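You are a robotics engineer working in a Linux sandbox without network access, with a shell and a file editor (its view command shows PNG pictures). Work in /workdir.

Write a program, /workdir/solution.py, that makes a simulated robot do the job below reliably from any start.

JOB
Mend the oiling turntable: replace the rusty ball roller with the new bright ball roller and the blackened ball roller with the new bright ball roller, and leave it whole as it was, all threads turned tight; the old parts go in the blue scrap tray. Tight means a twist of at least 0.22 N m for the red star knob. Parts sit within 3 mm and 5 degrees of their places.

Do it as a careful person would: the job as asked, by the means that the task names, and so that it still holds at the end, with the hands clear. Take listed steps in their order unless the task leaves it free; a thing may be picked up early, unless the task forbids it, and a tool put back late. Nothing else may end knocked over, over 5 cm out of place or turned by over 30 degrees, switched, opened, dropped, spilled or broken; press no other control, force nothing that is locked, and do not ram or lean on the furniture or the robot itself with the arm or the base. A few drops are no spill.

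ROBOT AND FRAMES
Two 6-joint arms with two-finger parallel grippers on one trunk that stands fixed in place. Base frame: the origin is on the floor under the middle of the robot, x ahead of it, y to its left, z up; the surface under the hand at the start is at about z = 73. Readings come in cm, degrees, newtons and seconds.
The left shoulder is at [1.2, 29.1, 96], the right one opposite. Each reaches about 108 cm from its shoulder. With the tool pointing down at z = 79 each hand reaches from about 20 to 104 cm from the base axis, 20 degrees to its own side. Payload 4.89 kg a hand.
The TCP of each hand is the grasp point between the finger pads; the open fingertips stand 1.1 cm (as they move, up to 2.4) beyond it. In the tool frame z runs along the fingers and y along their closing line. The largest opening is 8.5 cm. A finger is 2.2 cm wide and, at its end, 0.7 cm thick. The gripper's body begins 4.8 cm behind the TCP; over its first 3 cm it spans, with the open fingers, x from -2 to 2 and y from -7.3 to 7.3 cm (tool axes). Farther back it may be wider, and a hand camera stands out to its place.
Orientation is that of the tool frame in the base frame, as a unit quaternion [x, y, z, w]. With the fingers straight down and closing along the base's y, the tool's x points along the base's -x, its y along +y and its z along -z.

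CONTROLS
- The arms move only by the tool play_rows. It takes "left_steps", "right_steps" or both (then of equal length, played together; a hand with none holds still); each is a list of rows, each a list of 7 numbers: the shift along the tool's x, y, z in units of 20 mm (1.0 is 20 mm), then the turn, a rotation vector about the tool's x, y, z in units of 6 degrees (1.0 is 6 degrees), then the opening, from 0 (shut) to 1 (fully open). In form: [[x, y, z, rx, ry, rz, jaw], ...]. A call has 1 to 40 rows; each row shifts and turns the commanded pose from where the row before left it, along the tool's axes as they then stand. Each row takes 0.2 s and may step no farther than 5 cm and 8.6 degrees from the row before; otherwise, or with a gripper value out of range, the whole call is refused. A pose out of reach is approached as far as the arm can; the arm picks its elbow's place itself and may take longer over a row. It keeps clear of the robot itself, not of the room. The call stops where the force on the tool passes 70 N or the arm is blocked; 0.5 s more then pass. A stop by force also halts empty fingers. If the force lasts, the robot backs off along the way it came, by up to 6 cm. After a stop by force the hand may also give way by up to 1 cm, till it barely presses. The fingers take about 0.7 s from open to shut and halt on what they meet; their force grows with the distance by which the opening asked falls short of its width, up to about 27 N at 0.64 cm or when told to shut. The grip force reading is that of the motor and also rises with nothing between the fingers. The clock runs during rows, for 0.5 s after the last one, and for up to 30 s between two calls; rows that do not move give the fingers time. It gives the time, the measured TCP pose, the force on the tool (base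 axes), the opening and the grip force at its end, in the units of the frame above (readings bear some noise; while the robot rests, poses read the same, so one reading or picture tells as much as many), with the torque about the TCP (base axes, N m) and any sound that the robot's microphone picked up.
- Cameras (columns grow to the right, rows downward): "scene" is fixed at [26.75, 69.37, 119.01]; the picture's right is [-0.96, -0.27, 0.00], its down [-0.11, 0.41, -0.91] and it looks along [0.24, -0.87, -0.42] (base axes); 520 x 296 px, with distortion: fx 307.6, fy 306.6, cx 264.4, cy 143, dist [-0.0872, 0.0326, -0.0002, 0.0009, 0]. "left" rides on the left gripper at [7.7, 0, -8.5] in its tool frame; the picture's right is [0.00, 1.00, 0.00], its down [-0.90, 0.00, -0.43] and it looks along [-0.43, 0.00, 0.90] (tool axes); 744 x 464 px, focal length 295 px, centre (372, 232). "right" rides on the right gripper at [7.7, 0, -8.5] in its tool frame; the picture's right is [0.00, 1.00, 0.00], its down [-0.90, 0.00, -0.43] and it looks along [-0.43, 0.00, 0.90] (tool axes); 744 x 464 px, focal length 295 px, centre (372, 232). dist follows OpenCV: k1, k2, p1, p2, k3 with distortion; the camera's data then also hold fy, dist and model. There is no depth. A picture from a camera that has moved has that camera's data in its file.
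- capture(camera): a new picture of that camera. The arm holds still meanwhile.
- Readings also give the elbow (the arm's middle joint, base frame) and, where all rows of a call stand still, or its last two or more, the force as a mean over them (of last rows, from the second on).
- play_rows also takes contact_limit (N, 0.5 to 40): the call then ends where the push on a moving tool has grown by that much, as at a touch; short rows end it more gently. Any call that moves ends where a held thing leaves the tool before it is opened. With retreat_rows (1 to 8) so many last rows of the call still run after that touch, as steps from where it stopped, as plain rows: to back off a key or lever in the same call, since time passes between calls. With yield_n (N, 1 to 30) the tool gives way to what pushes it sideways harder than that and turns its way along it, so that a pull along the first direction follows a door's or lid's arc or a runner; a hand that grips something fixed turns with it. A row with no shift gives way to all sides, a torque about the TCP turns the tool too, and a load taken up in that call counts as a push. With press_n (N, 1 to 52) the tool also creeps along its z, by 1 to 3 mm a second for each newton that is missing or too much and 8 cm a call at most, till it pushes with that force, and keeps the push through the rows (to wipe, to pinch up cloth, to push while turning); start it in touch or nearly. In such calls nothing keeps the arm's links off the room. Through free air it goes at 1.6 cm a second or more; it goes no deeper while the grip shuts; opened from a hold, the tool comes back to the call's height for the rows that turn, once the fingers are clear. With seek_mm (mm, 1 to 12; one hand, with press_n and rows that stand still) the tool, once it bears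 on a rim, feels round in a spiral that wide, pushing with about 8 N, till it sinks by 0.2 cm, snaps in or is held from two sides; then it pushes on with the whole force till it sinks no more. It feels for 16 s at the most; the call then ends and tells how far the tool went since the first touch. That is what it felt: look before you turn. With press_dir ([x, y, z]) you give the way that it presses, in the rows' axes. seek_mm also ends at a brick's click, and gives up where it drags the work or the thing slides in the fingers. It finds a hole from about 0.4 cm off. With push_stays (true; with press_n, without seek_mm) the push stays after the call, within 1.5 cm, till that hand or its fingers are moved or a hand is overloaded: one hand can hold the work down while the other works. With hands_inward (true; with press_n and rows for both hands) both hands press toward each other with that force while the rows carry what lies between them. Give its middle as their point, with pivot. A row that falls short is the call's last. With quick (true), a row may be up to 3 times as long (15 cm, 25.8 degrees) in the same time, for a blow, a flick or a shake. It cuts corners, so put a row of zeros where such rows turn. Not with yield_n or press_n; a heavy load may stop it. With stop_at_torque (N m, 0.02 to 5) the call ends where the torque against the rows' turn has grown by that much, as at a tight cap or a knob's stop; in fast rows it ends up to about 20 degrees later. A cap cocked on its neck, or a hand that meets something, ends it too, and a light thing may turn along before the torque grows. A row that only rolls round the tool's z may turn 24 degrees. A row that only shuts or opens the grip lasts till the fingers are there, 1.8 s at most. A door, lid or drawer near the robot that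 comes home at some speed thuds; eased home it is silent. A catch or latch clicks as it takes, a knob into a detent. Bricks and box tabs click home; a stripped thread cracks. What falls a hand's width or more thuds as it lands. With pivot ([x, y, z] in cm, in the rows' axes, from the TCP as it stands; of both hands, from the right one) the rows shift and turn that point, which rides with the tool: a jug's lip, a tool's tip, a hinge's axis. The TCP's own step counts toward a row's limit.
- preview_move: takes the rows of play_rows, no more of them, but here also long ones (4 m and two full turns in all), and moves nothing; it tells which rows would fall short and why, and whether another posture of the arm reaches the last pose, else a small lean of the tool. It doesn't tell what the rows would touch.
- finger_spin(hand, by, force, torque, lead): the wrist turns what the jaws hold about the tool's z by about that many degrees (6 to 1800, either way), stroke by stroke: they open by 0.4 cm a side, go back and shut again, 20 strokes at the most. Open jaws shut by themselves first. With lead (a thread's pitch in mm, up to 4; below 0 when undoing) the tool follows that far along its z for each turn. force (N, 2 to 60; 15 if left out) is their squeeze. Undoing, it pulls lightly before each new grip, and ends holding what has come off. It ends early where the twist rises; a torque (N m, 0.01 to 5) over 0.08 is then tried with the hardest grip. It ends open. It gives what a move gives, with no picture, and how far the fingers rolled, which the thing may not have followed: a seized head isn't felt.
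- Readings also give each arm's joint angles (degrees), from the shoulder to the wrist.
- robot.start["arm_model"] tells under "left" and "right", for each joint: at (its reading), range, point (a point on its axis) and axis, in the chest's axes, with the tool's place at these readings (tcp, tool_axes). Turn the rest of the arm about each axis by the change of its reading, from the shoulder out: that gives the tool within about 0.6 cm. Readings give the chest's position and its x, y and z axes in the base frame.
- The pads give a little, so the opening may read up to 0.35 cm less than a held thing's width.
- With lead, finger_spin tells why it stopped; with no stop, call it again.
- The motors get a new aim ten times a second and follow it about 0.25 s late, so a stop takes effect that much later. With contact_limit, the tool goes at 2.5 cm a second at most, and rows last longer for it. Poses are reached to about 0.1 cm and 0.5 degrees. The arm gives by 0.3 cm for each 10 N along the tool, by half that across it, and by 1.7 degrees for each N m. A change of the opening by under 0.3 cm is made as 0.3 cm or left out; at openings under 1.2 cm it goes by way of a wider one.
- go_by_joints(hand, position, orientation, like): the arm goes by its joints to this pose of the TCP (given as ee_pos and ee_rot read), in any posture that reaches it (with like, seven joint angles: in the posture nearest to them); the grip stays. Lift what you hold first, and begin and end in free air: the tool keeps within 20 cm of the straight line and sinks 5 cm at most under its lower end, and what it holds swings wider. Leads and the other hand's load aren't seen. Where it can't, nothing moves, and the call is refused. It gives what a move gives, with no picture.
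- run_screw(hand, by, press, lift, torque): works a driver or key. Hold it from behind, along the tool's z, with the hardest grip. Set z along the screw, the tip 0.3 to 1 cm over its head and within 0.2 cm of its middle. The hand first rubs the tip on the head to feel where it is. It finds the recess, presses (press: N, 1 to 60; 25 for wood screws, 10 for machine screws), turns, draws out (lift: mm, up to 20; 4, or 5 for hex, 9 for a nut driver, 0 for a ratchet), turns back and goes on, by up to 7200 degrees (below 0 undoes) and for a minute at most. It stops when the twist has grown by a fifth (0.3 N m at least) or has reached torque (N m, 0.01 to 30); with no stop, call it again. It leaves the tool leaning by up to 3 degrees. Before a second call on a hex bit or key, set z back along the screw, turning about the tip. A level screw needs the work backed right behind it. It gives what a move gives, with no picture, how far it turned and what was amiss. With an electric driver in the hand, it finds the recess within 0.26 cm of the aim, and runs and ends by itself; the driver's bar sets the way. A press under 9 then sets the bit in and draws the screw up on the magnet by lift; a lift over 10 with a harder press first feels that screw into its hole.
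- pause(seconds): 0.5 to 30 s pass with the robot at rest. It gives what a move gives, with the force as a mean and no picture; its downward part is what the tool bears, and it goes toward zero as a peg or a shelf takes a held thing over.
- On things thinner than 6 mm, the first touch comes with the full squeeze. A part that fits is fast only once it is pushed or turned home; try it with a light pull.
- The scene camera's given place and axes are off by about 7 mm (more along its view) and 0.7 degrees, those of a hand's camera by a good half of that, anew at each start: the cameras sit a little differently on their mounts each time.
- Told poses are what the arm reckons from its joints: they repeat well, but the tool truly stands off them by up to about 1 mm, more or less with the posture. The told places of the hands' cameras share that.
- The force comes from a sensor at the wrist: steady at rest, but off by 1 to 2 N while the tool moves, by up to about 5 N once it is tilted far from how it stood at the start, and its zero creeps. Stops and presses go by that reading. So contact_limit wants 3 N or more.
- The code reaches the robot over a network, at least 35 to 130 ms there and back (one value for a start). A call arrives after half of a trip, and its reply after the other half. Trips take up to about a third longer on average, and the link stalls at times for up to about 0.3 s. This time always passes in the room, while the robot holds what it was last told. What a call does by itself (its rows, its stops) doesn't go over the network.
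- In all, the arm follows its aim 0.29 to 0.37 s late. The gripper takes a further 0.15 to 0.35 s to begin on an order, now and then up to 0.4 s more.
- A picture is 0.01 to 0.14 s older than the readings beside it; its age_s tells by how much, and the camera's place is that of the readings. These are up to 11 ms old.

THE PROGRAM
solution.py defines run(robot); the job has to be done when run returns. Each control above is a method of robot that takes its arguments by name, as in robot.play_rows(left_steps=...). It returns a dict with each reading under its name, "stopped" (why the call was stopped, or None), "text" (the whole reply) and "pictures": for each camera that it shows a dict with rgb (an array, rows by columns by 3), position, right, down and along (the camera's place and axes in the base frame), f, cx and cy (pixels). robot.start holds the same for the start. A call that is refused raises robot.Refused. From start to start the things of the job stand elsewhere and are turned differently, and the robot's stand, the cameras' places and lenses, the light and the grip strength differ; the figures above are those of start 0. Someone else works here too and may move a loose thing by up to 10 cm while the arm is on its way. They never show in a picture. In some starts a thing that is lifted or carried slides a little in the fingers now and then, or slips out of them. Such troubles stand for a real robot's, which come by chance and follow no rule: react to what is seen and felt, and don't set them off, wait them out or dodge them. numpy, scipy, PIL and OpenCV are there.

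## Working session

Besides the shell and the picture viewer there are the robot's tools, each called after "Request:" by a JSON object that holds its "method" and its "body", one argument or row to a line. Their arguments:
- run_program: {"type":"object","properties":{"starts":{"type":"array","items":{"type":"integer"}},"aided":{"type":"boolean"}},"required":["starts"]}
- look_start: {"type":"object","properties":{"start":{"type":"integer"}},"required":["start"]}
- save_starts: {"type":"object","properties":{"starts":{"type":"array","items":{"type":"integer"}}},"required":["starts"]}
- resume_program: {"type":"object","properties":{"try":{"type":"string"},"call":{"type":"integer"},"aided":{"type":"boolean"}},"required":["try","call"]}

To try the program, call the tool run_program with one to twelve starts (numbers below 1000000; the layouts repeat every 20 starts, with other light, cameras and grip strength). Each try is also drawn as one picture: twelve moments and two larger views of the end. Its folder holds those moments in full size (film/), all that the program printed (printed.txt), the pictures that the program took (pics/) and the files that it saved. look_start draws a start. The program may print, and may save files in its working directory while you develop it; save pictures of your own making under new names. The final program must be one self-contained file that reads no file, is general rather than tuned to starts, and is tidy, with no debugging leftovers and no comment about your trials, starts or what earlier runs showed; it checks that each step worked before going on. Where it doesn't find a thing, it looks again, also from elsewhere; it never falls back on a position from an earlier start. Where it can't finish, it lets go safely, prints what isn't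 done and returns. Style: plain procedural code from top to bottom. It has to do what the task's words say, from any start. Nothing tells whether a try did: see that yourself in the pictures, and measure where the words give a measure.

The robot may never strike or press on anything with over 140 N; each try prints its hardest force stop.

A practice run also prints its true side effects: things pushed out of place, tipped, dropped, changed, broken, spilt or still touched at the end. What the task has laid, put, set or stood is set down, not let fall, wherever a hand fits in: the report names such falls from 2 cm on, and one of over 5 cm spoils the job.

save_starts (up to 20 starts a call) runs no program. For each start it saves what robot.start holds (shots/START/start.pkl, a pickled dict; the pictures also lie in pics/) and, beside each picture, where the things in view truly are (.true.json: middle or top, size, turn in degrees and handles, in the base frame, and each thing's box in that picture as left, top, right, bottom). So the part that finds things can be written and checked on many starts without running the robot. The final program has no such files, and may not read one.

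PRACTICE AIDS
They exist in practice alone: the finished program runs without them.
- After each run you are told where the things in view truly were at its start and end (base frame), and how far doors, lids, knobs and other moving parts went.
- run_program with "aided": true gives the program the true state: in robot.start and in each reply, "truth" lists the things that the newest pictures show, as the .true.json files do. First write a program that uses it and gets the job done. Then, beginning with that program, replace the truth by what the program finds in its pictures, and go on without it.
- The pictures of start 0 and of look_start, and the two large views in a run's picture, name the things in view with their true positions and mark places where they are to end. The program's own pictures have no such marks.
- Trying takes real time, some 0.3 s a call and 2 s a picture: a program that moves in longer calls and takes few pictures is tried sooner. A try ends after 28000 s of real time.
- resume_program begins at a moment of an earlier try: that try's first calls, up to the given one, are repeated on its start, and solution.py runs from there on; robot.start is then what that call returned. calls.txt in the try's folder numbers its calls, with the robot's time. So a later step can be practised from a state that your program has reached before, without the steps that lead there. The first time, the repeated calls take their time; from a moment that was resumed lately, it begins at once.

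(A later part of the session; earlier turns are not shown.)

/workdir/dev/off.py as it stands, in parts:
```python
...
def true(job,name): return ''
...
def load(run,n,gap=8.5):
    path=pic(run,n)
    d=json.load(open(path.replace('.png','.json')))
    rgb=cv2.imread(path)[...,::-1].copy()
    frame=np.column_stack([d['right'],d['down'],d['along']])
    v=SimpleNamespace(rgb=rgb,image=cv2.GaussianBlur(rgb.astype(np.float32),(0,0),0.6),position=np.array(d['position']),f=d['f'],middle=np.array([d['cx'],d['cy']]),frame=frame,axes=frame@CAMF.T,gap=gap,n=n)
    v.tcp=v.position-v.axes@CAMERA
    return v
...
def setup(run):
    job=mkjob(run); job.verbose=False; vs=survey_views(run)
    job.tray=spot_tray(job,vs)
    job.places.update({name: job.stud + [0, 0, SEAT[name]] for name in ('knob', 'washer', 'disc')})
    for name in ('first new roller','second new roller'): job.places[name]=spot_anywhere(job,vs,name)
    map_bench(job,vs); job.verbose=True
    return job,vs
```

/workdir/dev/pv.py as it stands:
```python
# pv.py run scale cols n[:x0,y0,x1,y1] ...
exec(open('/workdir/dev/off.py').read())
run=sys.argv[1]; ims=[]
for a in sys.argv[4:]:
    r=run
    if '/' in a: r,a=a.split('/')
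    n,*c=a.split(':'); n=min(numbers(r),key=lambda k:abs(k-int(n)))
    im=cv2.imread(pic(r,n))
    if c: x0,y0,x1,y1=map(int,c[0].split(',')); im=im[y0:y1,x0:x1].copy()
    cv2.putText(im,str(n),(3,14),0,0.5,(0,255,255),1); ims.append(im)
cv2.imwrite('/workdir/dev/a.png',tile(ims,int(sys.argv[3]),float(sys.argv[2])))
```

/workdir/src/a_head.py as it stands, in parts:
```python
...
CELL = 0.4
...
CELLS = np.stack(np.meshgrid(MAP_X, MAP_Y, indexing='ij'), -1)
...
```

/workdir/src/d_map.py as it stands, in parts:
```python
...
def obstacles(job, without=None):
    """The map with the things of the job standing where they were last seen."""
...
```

```bash
cd /workdir && grep -B9 -A3 "364.2 #267 MISHAP" runs/023_start54/log.txt | cut -c1-210; echo; grep -B8 -A32 "432.4 #312 MISHAP" runs/023_start50/log.txt | cut -c1-210
```

```text
 343.9 #250 set down disc 1.28 p [ 46.79 -24.39   4.8 ] F [-0.6, -1.2, -1.8] Tz 0.01 gap 4.35 gf 33.3 J7 78.6 stopped in row 5 (left hand): the force on the tool changed by as much
 345.2 #251 let go disc [ 46.76 -24.36   1.28] p [ 46.73 -24.48   4.8 ] F [-0.6, -0.5, -0.4] Tz 0.0 gap 5.8 gf 0.0 J7 78.7 
 350.7 #257    spot disc [ 46.36 -24.56   0.98] score 0.42
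 350.7 #257 FOUND disc [ 46.5  -24.54   0.9 ]  T [47.0, -24.6, 77.7] y-88.0 t7
 350.7 #258 attitude disc 30.0 0.0 room 1.78
 356.7 #262    measure (9.5, 1.14) [ 46.23 -24.57   0.9 ] moved [-0.27 -0.03 -0.  ] score 0.42 share 0.26
 361.9 #265 closed disc p [ 46.26 -24.67   4.88] F [-1.1, -1.4, 9.2] Tz -0.05 gap 4.33 gf 33.5 J7 78.8 
 361.9 #266 HOLD disc score 0.32 fixed [-0.05  0.28  0.  ] 0.24 loose [-0.01  0.01 -0.06] -0.76 0.24 offset [-0.09  0.38  3.98] T [-0.76 -0.01  3.63] t8 
 364.2 #267 STOP stopped in row 7 (left hand): the held thing left the tool; the commanded pose is now the measured one p [ 46.14 -24.57  13.16] F [0.2, -0.4, 0.0] Tz -0.01 gap 3.28 gf 0.1 J7 79.4 stopped in ro
 364.2 #267 MISHAP the disc left the fingers p [ 46.14 -24.57  13.16] F [0.2, -0.4, 0.0] Tz -0.01 gap 3.28 gf 0.1 J7 79.4 stopped in row 7 (left hand): the held thing left the tool; the comman
 370.2 #273    spot disc [ 46.54 -24.57   0.  ] score 0.63
 370.2 #273 FOUND disc [ 46.64 -24.54  -0.1 ]  T [46.6, -24.5, 76.5] y-84.0 t0
 370.2 #273 ===== find the worn rollers real 654

 411.7 #297 BASE [55.21 -9.98 -0.  ] 30.25 ['steel', 'steel', None, 'steel', 'soot'] T [55.2, -9.9, 77.6] y-96.0 t0
 415.3 #301    spot first new roller [ 38.05 -24.32   0.6 ] score 0.84
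 415.3 #301 FOUND first new roller [ 38.06 -24.34   0.54]  T [38.0, -24.3, 75.0] y-75.0 t0
 415.3 #302 attitude first new roller -80.0 0.0 room 1.0
 422.9 #306    measure (1.4, 2.22) [ 38.04 -24.32   0.54] moved [-0.02  0.02 -0.  ] score 0.88 share 0.9
 427.3 #309 closed first new roller p [ 38.04 -24.35   4.29] F [0.1, 0.6, 0.2] Tz 0.01 gap 2.76 gf 39.6 J7 -26.2 
 427.3 #310 HOLD first new roller score 0.66 fixed [-0.04  0.01 -0.  ] 0.75 loose [-0.02 -0.    0.  ] -0.32 0.75 offset [-0.01 -0.01  3.74] T [0.05 0.01 3.68] t0 
 432.4 #312 STOP stopped in row 11 (left hand): the held thing left the tool; the commanded pose is now the measured one p [48.42 -9.35 12.75] F [-0.5, 0.0, -0.3] Tz 0.0 gap 0.0 gf 31.3 J7 -41.2 stopped in row 
 432.4 #312 MISHAP the first new roller left the fingers p [48.42 -9.35 12.75] F [-0.5, 0.0, -0.3] Tz 0.0 gap 0.0 gf 31.3 J7 -41.2 stopped in row 11 (left hand): the held thing left the tool; the comma
 439.6 #319    spot first new roller [48.42 -9.75  0.6 ] score 0.49
 439.6 #319    rough [(0.22, [48.8, -9.6, 2.0])]
 445.0 #324    pose 0.23 [48.24 -9.72  3.65] [-0.24 -0.41  0.88]
 445.0 #324 FOUND first new roller [48.24 -9.72  1.94] [-0.24 -0.41  0.88] T [48.2, -9.6, 76.6] y-54.0 t29
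 445.0 #325 attitude first new roller -120.38 0.0 room 1.26
 457.5 #330 closed first new roller p [48.17 -9.72  5.39] F [-0.2, 2.9, 0.2] Tz 0.01 gap 2.8 gf 39.4 J7 -81.4 
 460.3 #332 spot first new roller [44.4 30.8] free 10.56
 466.6 #334 carried first new roller p [44.57 30.76 11.11] F [0.4, 0.0, -0.5] Tz 0.0 gap 2.8 gf 39.8 J7 -124.0 
 466.6 #335 attitude first new roller -10.0 28.37 room 2.26
 475.7 #339 set down first new roller -0.17 p [43.6  30.88  3.09] F [1.7, -0.3, 0.1] Tz -0.01 gap 2.8 gf 39.7 J7 -17.9 stopped in row 10 (left hand): the force on the tool changed by as muc
 477.0 #340 let go first new roller [44.4  30.82 -0.17] p [43.59 30.88  3.09] F [1.1, 0.1, -0.7] Tz -0.04 gap 4.24 gf 0.2 J7 -17.9 
 482.2 #345    spot first new roller [44.32 30.74  0.  ] score 0.79
 482.2 #345 FOUND first new roller [44.34 30.69 -0.03]  T [44.3, 30.7, 74.4] y53.0 t0
 482.2 #346 attitude first new roller 0.0 0.0 room 3.72
 488.5 #349    measure (1.4, 2.22) [44.35 30.74 -0.03] moved [0.01 0.04 0.  ] score 0.7 share 0.86
 493.2 #352 closed first new roller p [44.34 30.77  3.74] F [-0.3, 0.3, 0.4] Tz 0.02 gap 2.76 gf 39.9 J7 -3.7 
 493.2 #353 HOLD first new roller score 0.53 fixed [-0.03  0.02 -0.  ] 0.7 loose [-0.01 -0.   -0.01] -0.45 0.71 offset [-0.04  0.01  3.76] T [0.05 0.06 3.69] t0 
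 500.6 #355 carried first new roller p [48.66 -9.34 11.77] F [0.1, 0.6, -0.5] Tz 0.0 gap 2.76 gf 39.9 J7 39.0 
 500.6 #356 attitude first new roller 0.0 0.0 room 3.29
 502.5 #359 HOLD first new roller score 0.51 fixed [ 0.01 -0.01 -0.  ] 0.72 loose [-0.03 -0.   -0.  ] -0.73 0.72 offset [-0.03 -0.    3.76] T [0.03 0.04 3.63] t0 
 502.5 #359    measure (1.16, 1.2) [48.43 -9.27  1.5 ] moved [ 0.01  0.02 -0.  ] score 0.96 share 0.75
 508.6 #361 fit first new roller nudge [0. 0. 0.] high -0.04 p [48.4  -9.27  5.23] F [-0.2, 0.6, 0.5] Tz 0.02 gap 2.76 gf 39.5 J7 38.6 stopped in row 13 (left hand): the force on the tool changed by as muc
 509.9 #362 let go first new roller [48.44 -9.27  1.46] p [48.4  -9.27  5.23] F [-0.1, 0.6, -0.3] Tz 0.02 gap 4.24 gf 0.1 J7 38.6 
 515.0 #367    spot first new roller [48.44 -9.27  1.46] score 0.82
 515.0 #367 FOUND first new roller [48.43 -9.3   1.43]  T [48.4, -9.3, 75.9] y53.0 t0
 515.0 #367 ===== replace the blackened roller real 846
 518.4 #371    spot blackened roller [ 60.29 -14.48   1.5 ] score 0.88
 518.4 #371 FOUND blackened roller [ 60.28 -14.48   1.55]  T [60.3, -14.4, 75.9] y-96.0 t0
 523.0 #375 tray [32.45 12.82] [12.92 10.01] 86.42 T [32.5, 12.8, 74.5] y-94.0 t0
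 523.0 #376 attitude blackened roller 10.0 0.0 room 2.09
 529.8 #379    measure (1.4, 2.22) [ 60.26 -14.48   1.55] moved [-0.03  0.   -0.  ] score 0.84 share 0.81
 534.0 #382 closed blackened roller p [ 60.22 -14.49   5.35] F [0.0, 0.9, 0.4] Tz 0.01 gap 2.76 gf 39.7 J7 46.3 
```

```bash
cd /workdir && grep -E "spot (disc|first|second|knob|washer) .*(free|score)|FOUND.*new|tray " runs/023_start54/log.txt | cut -c1-160 | head -40; python3 dev/pv.py 023_start54 0.8 2 248 255 271 4
```

```text
  51.3 #44 tray [36.25 18.44] [ 9.88 13.78] 16.93 T [36.1, 18.9, 74.5] y-73.0 t0
  51.3 #44    spot first new roller [ 26.8  -27.85   0.6 ] score 0.65
  51.3 #44    spot second new roller [ 36.1  -24.55   0.  ] score 0.64
  51.3 #44 spot disc [ 46.8 -24.4] free 9.6
  60.9 #49    spot knob [43.37 -5.2   8.3 ] score 0.97
 155.5 #101 spot knob [ 30.8 -17.2] free 7.52
 165.8 #109    spot knob [43.59 -3.62  0.  ] score 0.14
 168.7 #113    spot knob [43.27 -5.18  9.  ] score 0.94
 172.5 #117    spot knob [43.27 -5.18  9.  ] score 0.94
 217.4 #141 spot knob [ 30.8 -17.2] free 7.52
 236.4 #155    spot knob [ 30.84 -17.24   0.01] score 0.98
 236.4 #155 spot disc [ 46.8 -24.4] free 9.6
 240.0 #159    spot washer [43.37 -5.2   7.9 ] score 0.64
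 247.1 #167 spot washer [28.  6.] free 7.08
 255.0 #174    spot washer [45.35 -7.16  0.6 ] score 0.11
 257.9 #178    spot washer [43.35 -5.12  8.  ] score 0.62
 262.8 #182    spot washer [43.43 -5.12  7.7 ] score 0.64
 270.7 #190 spot washer [28.  6.] free 7.08
 291.9 #206    spot washer [28.04  6.   -0.15] score 0.89
 291.9 #206 spot disc [ 46.8 -24.4] free 9.6
 295.5 #210    spot disc [43.37 -5.2   4.3 ] score 0.46
 314.4 #227    spot disc [45.13 -5.99  0.6 ] score 0.2
 317.4 #231    spot disc [43.33 -5.19  4.5 ] score 0.61
 321.1 #235    spot disc [43.33 -5.19  4.2 ] score 0.49
 350.7 #257    spot disc [ 46.36 -24.56   0.98] score 0.42
 370.2 #273    spot disc [ 46.54 -24.57   0.  ] score 0.63
 380.7 #285 tray [36.08 18.93] [ 9.98 12.85] 17.1 T [36.1, 18.9, 74.5] y-73.0 t0
 402.8 #300 tray floor 90 1.0
 423.9 #317    spot first new roller [ 26.72 -27.85   0.6 ] score 0.83
 423.9 #317 FOUND first new roller [ 26.77 -27.84   0.47]  T [26.7, -27.8, 75.0] y-78.0 t0
 462.9 #344    spot first new roller [36.52 -5.35  1.54] score 0.82
 462.9 #344 FOUND first new roller [36.6  -5.37  1.45]  T [36.6, -5.4, 75.9] y173.0 t0
 470.4 #352 tray [36.08 18.95] [ 9.97 12.86] 16.93 T [36.1, 18.9, 74.5] y-73.0 t0
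 490.3 #366 tray floor 90 1.0
 511.7 #383    spot second new roller [ 35.78 -24.87   0.  ] score 0.85
 511.7 #383 FOUND second new roller [ 35.82 -24.89  -0.11]  T [35.8, -24.9, 74.4] y-71.0 t0
 542.7 #406    spot second new roller [48.94 -9.01  1.38] score 0.82
 542.7 #406 FOUND second new roller [48.95 -9.    1.39]  T [48.9, -9.0, 75.9] y-70.0 t0
 546.4 #410    spot disc [ 46.64 -24.54   0.  ] score 0.53
 583.0 #436    spot disc [43.36 -5.14  4.26] score 0.51
```

View /workdir/dev/a.png

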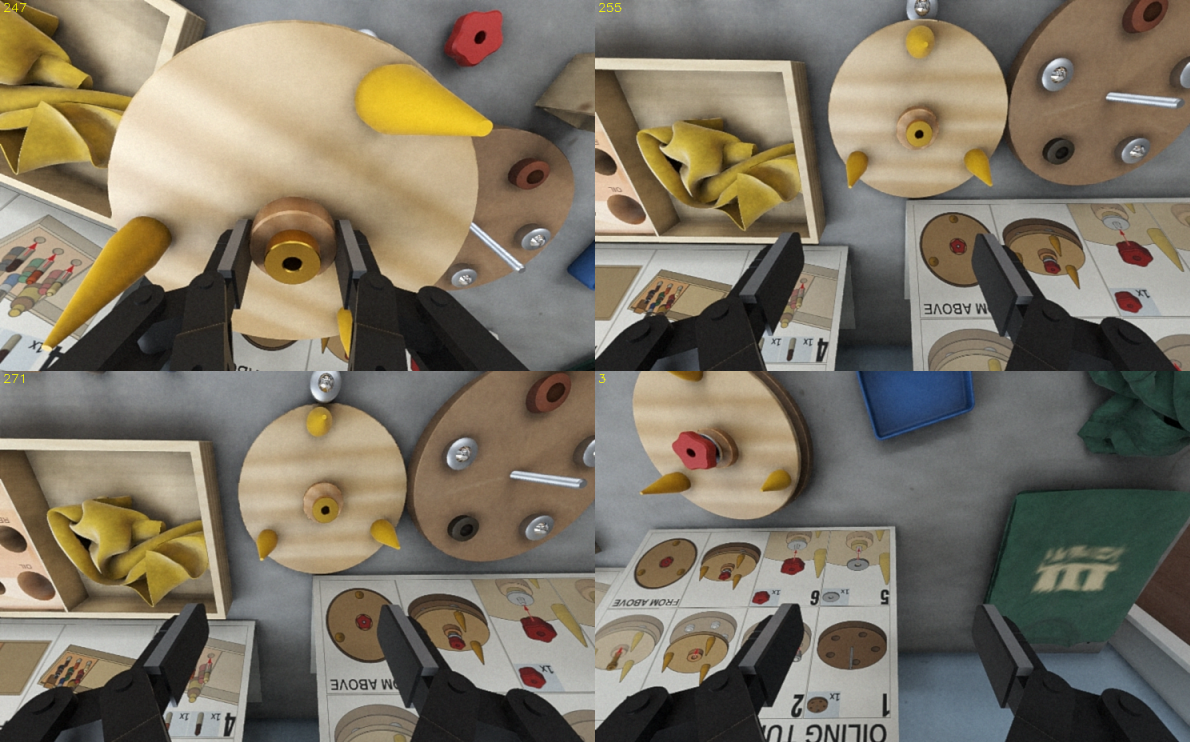

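```bash
cd /workdir && for f in runs/01[468]_start*/log.txt runs/02[23]_start*/log.txt; do s=${f#*start}; s=${s%/*}; echo "$((s%20)) $s $(grep -m1 -E "spot disc .*free" $f | sed 's/.*spot disc//')"; done | sort -n | awk '{printf "%s | ", $0; if (NR%3==0) print ""}'; echo; cat dev/t4.py; cat dev/off.py
```

```text
0 0  [58.4 13.6] free 12.03 | 0 200  [58.4 13.2] free 12.0 | 0 40  [58.4 13.2] free 12.01 | 
1 1  [50.4  4. ] free 12.01 | 1 201  [50.4  4. ] free 12.01 | 1 41  [50.4  3.6] free 12.03 | 
2 202  [56.8 25.2] free 12.03 | 2 22  [56.4 25.2] free 12.03 | 2 42  [56.4 24.8] free 12.03 | 
3 203  [52.  13.2] free 12.03 | 3 23  [51.2 12.4] free 12.03 | 3 43  [58.4 13.2] free 12.0 | 
4 204  [59.6 17.2] free 12.17 | 4 24  [59.6 17.2] free 12.17 | 4 44  [59.6 17.2] free 12.0 | 
5 205  [43.6  8.8] free 12.03 | 5 25  [46.8  9.6] free 12.06 | 5 45  [48.8  9.6] free 12.0 | 
6 206  [51.2 -2.8] free 12.01 | 6 26  [49.2 -2. ] free 12.0 | 6 46  [50.8 -2.8] free 12.03 | 
7 207  [45.6 10.8] free 12.03 | 7 27  [44.8 10.8] free 12.03 | 7 47  [44.8 10.8] free 12.11 | 
8 208  [54.4 33.2] free 11.61 | 8 28  [54.4 32.8] free 11.66 | 8 48  [54.4 32.8] free 11.54 | 
9 209  [58.4 20.4] free 12.03 | 9 29  [58.8 21.2] free 12.17 | 9 49  [58.8 21.2] free 12.19 | 
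10 30  [50.  11.6] free 12.17 | 10 50  [50.4 11.6] free 12.15 | 11 31  [58.  15.2] free 12.0 | 
11 51  [66.  12.4] free 12.15 | 12 32  [49.2  9.2] free 12.11 | 12 52  [48.8  9.6] free 12.03 | 
13 33  [44.4 14.4] free 12.0 | 13 53  [44.8 14.4] free 12.03 | 14 34  [ 47.2 -25.6] free 9.73 | 
14 54  [ 46.8 -24.4] free 9.6 | 15 35  [58. 22.] free 12.0 | 15 55  [56.4 20.8] free 12.0 | 
16 36  [55.6 19.6] free 12.0 | 16 56  [56.  19.6] free 12.0 | 17 37  [57.2 22.4] free 12.15 | 
17 57  [57.2 22.4] free 12.15 | 
exec(open('/workdir/dev/off.py').read())
ims=[]
for r in sys.argv[1:]:
    job,vs=setup(r); ims.append(draw_map(obstacles(job)))
cv2.imwrite('/workdir/dev/a.png',tile(ims,2,2))
import sys,glob,json,os,time,re
src=''.join(open(f).read() for f in sorted(glob.glob('/workdir/src/[a-x]_*.py')))
exec(src)
np.set_printoptions(suppress=True,linewidth=200)
def log(job,*w):
    if getattr(job,'verbose',True): print(*[np.round(x,2) if isinstance(x,(float,np.ndarray)) else x for x in w])
def true(job,name): return ''
CAMF=CAMERA_AXES
def files(run): return sorted(glob.glob(f'/workdir/runs/{run}/pics/*_left.png'),key=lambda p:int(os.path.basename(p).split('_')[0]))[1:]
def numbers(run): return [int(l.split()[0]) for l in open(f'/workdir/runs/{run}/calls.txt') if 'capture' in l]
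def pic(run,n): return files(run)[numbers(run).index(n)]
def load(run,n,gap=8.5):
    path=pic(run,n)
    d=json.load(open(path.replace('.png','.json')))
    rgb=cv2.imread(path)[...,::-1].copy()
    frame=np.column_stack([d['right'],d['down'],d['along']])
    v=SimpleNamespace(rgb=rgb,image=cv2.GaussianBlur(rgb.astype(np.float32),(0,0),0.6),position=np.array(d['position']),f=d['f'],middle=np.array([d['cx'],d['cy']]),frame=frame,axes=frame@CAMF.T,gap=gap,n=n)
    v.tcp=v.position-v.axes@CAMERA
    return v
def nums(s): return np.array([float(x) for x in s.split()])
def mkjob(run):
    L=open(f'/workdir/runs/{run}/log.txt').read()
    m=re.findall(r'mount \[(.*?)\] \[(.*?)\] stud \[(.*?)\].*bench (\S+)',L)[-1]
    g=re.search(r'grey \[(.*?)\]',L).group(1)
    return SimpleNamespace(mount=np.r_[nums(m[0]),nums(m[1])/100],stud=nums(m[2]),bench=float(m[3]),grey=nums(g),places={},poles={},blocked_yaws=[],held=None,sound=[],pocket_angle=0.0,cone_angle=0.0)
def survey_views(run): return [load(run,n) for n in numbers(run)[:7]]
def things(i):
    seen={}
    for c in ['scene','left','right']:
        for t in json.load(open(f'/workdir/shots/{i%20}/pics/000_{c}.true.json'))['things']:
            seen[(t['name'],tuple(t.get('centre',t.get('top'))))]=t
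    return list(seen.values())
def tile(ims,cols,scale=1):
    ims=[cv2.resize(i,None,fx=scale,fy=scale,interpolation=cv2.INTER_AREA if scale<1 else cv2.INTER_NEAREST) for i in ims]
    while len(ims)%cols: ims.append(ims[0]*0)
    return np.vstack([np.hstack(ims[i:i+cols]) for i in range(0,len(ims),cols)])
def draw_map(h):
    im=cv2.applyColorMap(np.uint8(np.clip(h,0,14)/14*255),cv2.COLORMAP_JET); im[h==0]=200; im[h>=UNSEEN]=0
    return im[::-1,::-1].copy()
def setup(run):
    job=mkjob(run); job.verbose=False; vs=survey_views(run)
    job.tray=spot_tray(job,vs)
    job.places.update({name: job.stud + [0, 0, SEAT[name]] for name in ('knob', 'washer', 'disc')})
    for name in ('first new roller','second new roller'): job.places[name]=spot_anywhere(job,vs,name)
    map_bench(job,vs); job.verbose=True
    return job,vs
```

```bash
cd /workdir && python3 dev/t4.py 023_start54 022_start208 023_start51 016_start37 && cp dev/a.png dev/b.png && python3 dev/pv.py 023_start54 0.6 3 $(grep capture runs/023_start54/calls.txt | head -6 | cut -d' ' -f1)
```

```text
(no output)
```

View /workdir/dev/b.png

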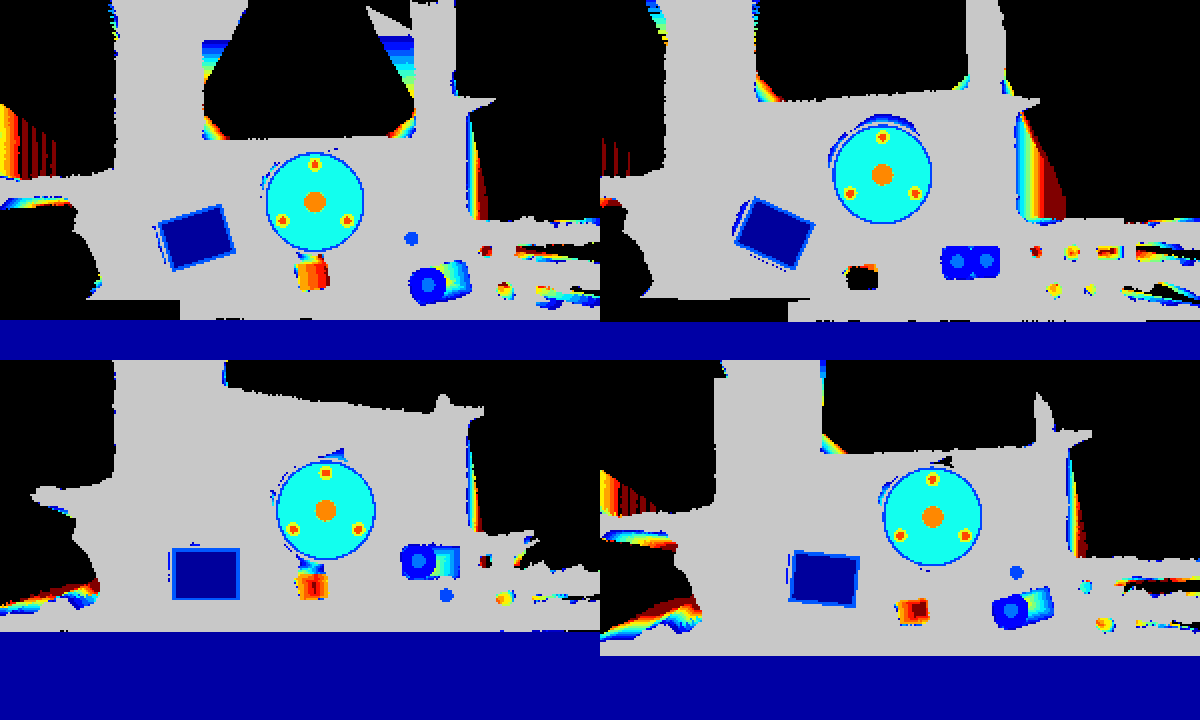

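View /workdir/dev/a.png

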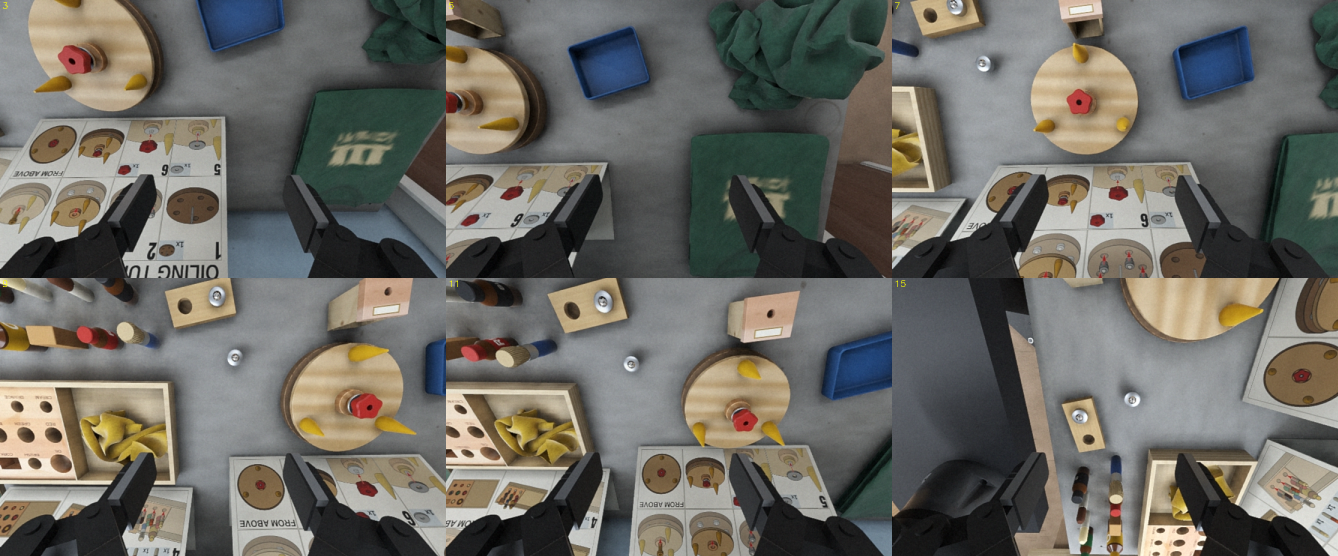

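```bash
cd /workdir && cat > dev/t6.py <<'EOF'
exec(open('/workdir/dev/off.py').read())
for r in sys.argv[1:]:
    job,vs=setup(r)
    bare=obstacles(job,'disc')==0
    free = ndimage.distance_transform_edt(np.pad(bare, 1))[1:-1, 1:-1] * CELL
    peaks=(free==ndimage.maximum_filter(free,25))&(free>8)
    print(r,sorted([(round(float(free[i,j]),1),CELLS[i,j].round(1).tolist()) for i,j in zip(*np.nonzero(peaks))],reverse=True)[:6])
EOF
python3 dev/t6.py 023_start54 016_start34 022_start208 023_start53 023_start57 022_start202; ls runs | grep -E "start(18|19|38|39)$"; python3 - <<'EOF'
import json
for i in (14,18,19):
    seen={}
    for c in ['scene','left','right']:
        for t in json.load(open(f'/workdir/shots/{i}/pics/000_{c}.true.json'))['things']:
            seen[(t['name'],tuple(t.get('centre',t.get('top'))))]=t
    print(i,[(k[0],k[1][:2]) for k in seen if any(w in k[0] for w in ('base','tray','leaflet','shirt','holder','bright'))])
EOF
```

```text
023_start54 [(9.9, [50.0, 25.2]), (9.6, [46.8, -25.6]), (8.8, [70.0, 26.0]), (8.8, [64.8, 26.0]), (8.8, [64.4, 26.0]), (8.8, [61.6, 26.0])]
016_start34 [(10.0, [50.0, 25.2]), (9.7, [47.2, -25.6]), (8.9, [67.6, 26.0]), (8.9, [67.2, 26.0]), (8.8, [75.2, 26.4]), (8.8, [75.2, 26.0])]
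022_start208 [(11.6, [54.4, 33.2]), (10.3, [40.4, 41.6]), (10.0, [53.6, 22.8]), (10.0, [53.6, 22.4]), (10.0, [53.6, 22.0]), (10.0, [53.2, 22.0])]
14 [('turntable base', (43.3, -5.2)), ('bright ball roller', (26.7, -27.8)), ('bright ball roller', (41.4, -11.7)), ('bright ball roller', (36.1, -24.6)), ('turntable leaflet', (66.0, -4.0)), ('blue scrap tray', (36.1, 18.9)), ('finishing box leaflet', (74.4, -54.5))]
18 [('turntable base', (46.4, -8.9)), ('bright ball roller', (28.5, -23.4)), ('bright ball roller', (43.5, -15.1)), ('bright ball roller', (35.1, -26.3)), ('finishing box leaflet', (74.4, -54.5)), ('blue scrap tray', (31.3, 11.9)), ('turntable leaflet', (73.0, -6.2))]
19 [('turntable base', (54.1, -14.2)), ('bright ball roller', (35.0, -20.4)), ('bright ball roller', (31.9, -25.1)), ('turntable leaflet', (78.7, 2.4)), ('blue scrap tray', (41.0, 19.0)), ('finishing box leaflet', (79.4, -49.5))]Traceback (most recent call last):
  File "/workdir/dev/t6.py", line 3, in <module>
    job,vs=setup(r)
           ~~~~~^^^
  File "<string>", line 45, in setup
  File "<string>", line 470, in map_bench
  File "<string>", line 457, in tray_offsets
AttributeError: 'NoneType' object has no attribute 'middle'
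```

```bash
cd /workdir && head -16 runs/023_start53/log.txt | cut -c1-170; for f in runs/01[468]_start*/log.txt runs/02[23]_start*/log.txt; do grep -m1 " tray " $f | sed -E 's/.*tray \[.*\] \[(.*)\] [-0-9.]+ T.*/\1/' | awk '{a=$1>$2?$1:$2; b=$1>$2?$2:$1; printf "%.1fx%.1f ", a,b}'; done; python3 dev/pv.py 023_start53 0.6 3 $(grep capture runs/023_start53/calls.txt | head -6 | cut -d' ' -f1)
```

```text
   0.0 #0 ===== find the things of the job real 0
  21.1 #18 turntable [47.  -6.8  0. ] 0.46 grey [ 4.89 -0.06  0.02]
  39.8 #38 mount [-0.18  0.1  -0.27] [-1.35 -0.66  0.05] stud [47.63 -7.34  0.  ] disc [-0.  0.] bench 73.0 share 0.91 T [47.6, -7.3, 77.6] y-97.0 t0
  52.1 #44 mount [-0.18  0.1  -0.26] [-1.35 -0.65  0.05] stud [47.63 -7.34  0.  ] disc [-0.  0.] bench 72.98 share 0.91 T [47.6, -7.3, 77.6] y-97.0 t0
  52.1 #44 tray [28.3  9.9] [13.   7.8] 90.0 T [27.1, 10.0, 74.5] y-92.0 t0
  52.1 #44 tray [22.92  3.89] [2.13 7.96] 5.71 T [27.1, 10.0, 74.5] y-92.0 t0
  52.1 #44 tray [ 33.8 -38.9] [1.07 1.88] 63.43 T [27.1, 10.0, 74.5] y-92.0 t0
  52.1 #44    spot first new roller [ 31.6 -31.3   0. ] score 0.67
  52.1 #44    spot second new roller [ 28.75 -21.7    0.6 ] score 0.63
  80.1 #63 turntable [47.8 -7.2  0. ] 0.46 grey [ 4.87 -0.06  0.02]
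  98.3 #83 mount [-0.18  0.11 -0.24] [-1.29 -0.72 -0.  ] stud [47.63 -7.33  0.  ] disc [-0.  0.] bench 72.98 share 0.91 T [47.6, -7.3, 77.6] y-97.0 t0
 110.6 #89 mount [-0.18  0.1  -0.22] [-1.29 -0.72 -0.  ] stud [47.63 -7.33  0.  ] disc [-0.  0.] bench 72.96 share 0.91 T [47.6, -7.3, 77.6] y-97.0 t0
 110.6 #89 tray [27.1  9.5] [13.4 10.6] 90.0 T [27.1, 10.0, 74.5] y-92.0 t0
 110.6 #89    spot first new roller [ 31.6 -31.3   0. ] score 0.67
 110.6 #89    spot second new roller [ 28.75 -21.7    0.6 ] score 0.5
 110.6 #89 ===== take off the knob real 173
12.8x9.8 13.1x10.4 12.9x9.9 12.8x9.8 12.8x9.9 12.9x10.0 13.2x9.9 15.0x10.2 12.9x9.9 12.8x10.0 13.2x10.0 13.0x9.8 13.2x10.2 17.0x10.2 12.9x9.9 12.6x9.8 12.8x9.8 12.8x9.9 12.9x9.8 12.9x10.6 12.9x9.8 12.8x9.9 12.8x9.8 12.8x9.9 13.3x9.9 14.9x10.2 12.7x9.9 13.0x10.0 12.8x9.8 13.7x10.4 12.9x10.0 12.9x9.9 12.7x9.7 12.9x9.9 13.3x9.8 12.6x10.2 12.9x10.0 13.0x10.0 13.2x9.9 12.8x9.8 13.3x10.2 13.0x7.8 13.8x9.9 12.8x9.8 12.8x10.0 12.8x9.9 
```

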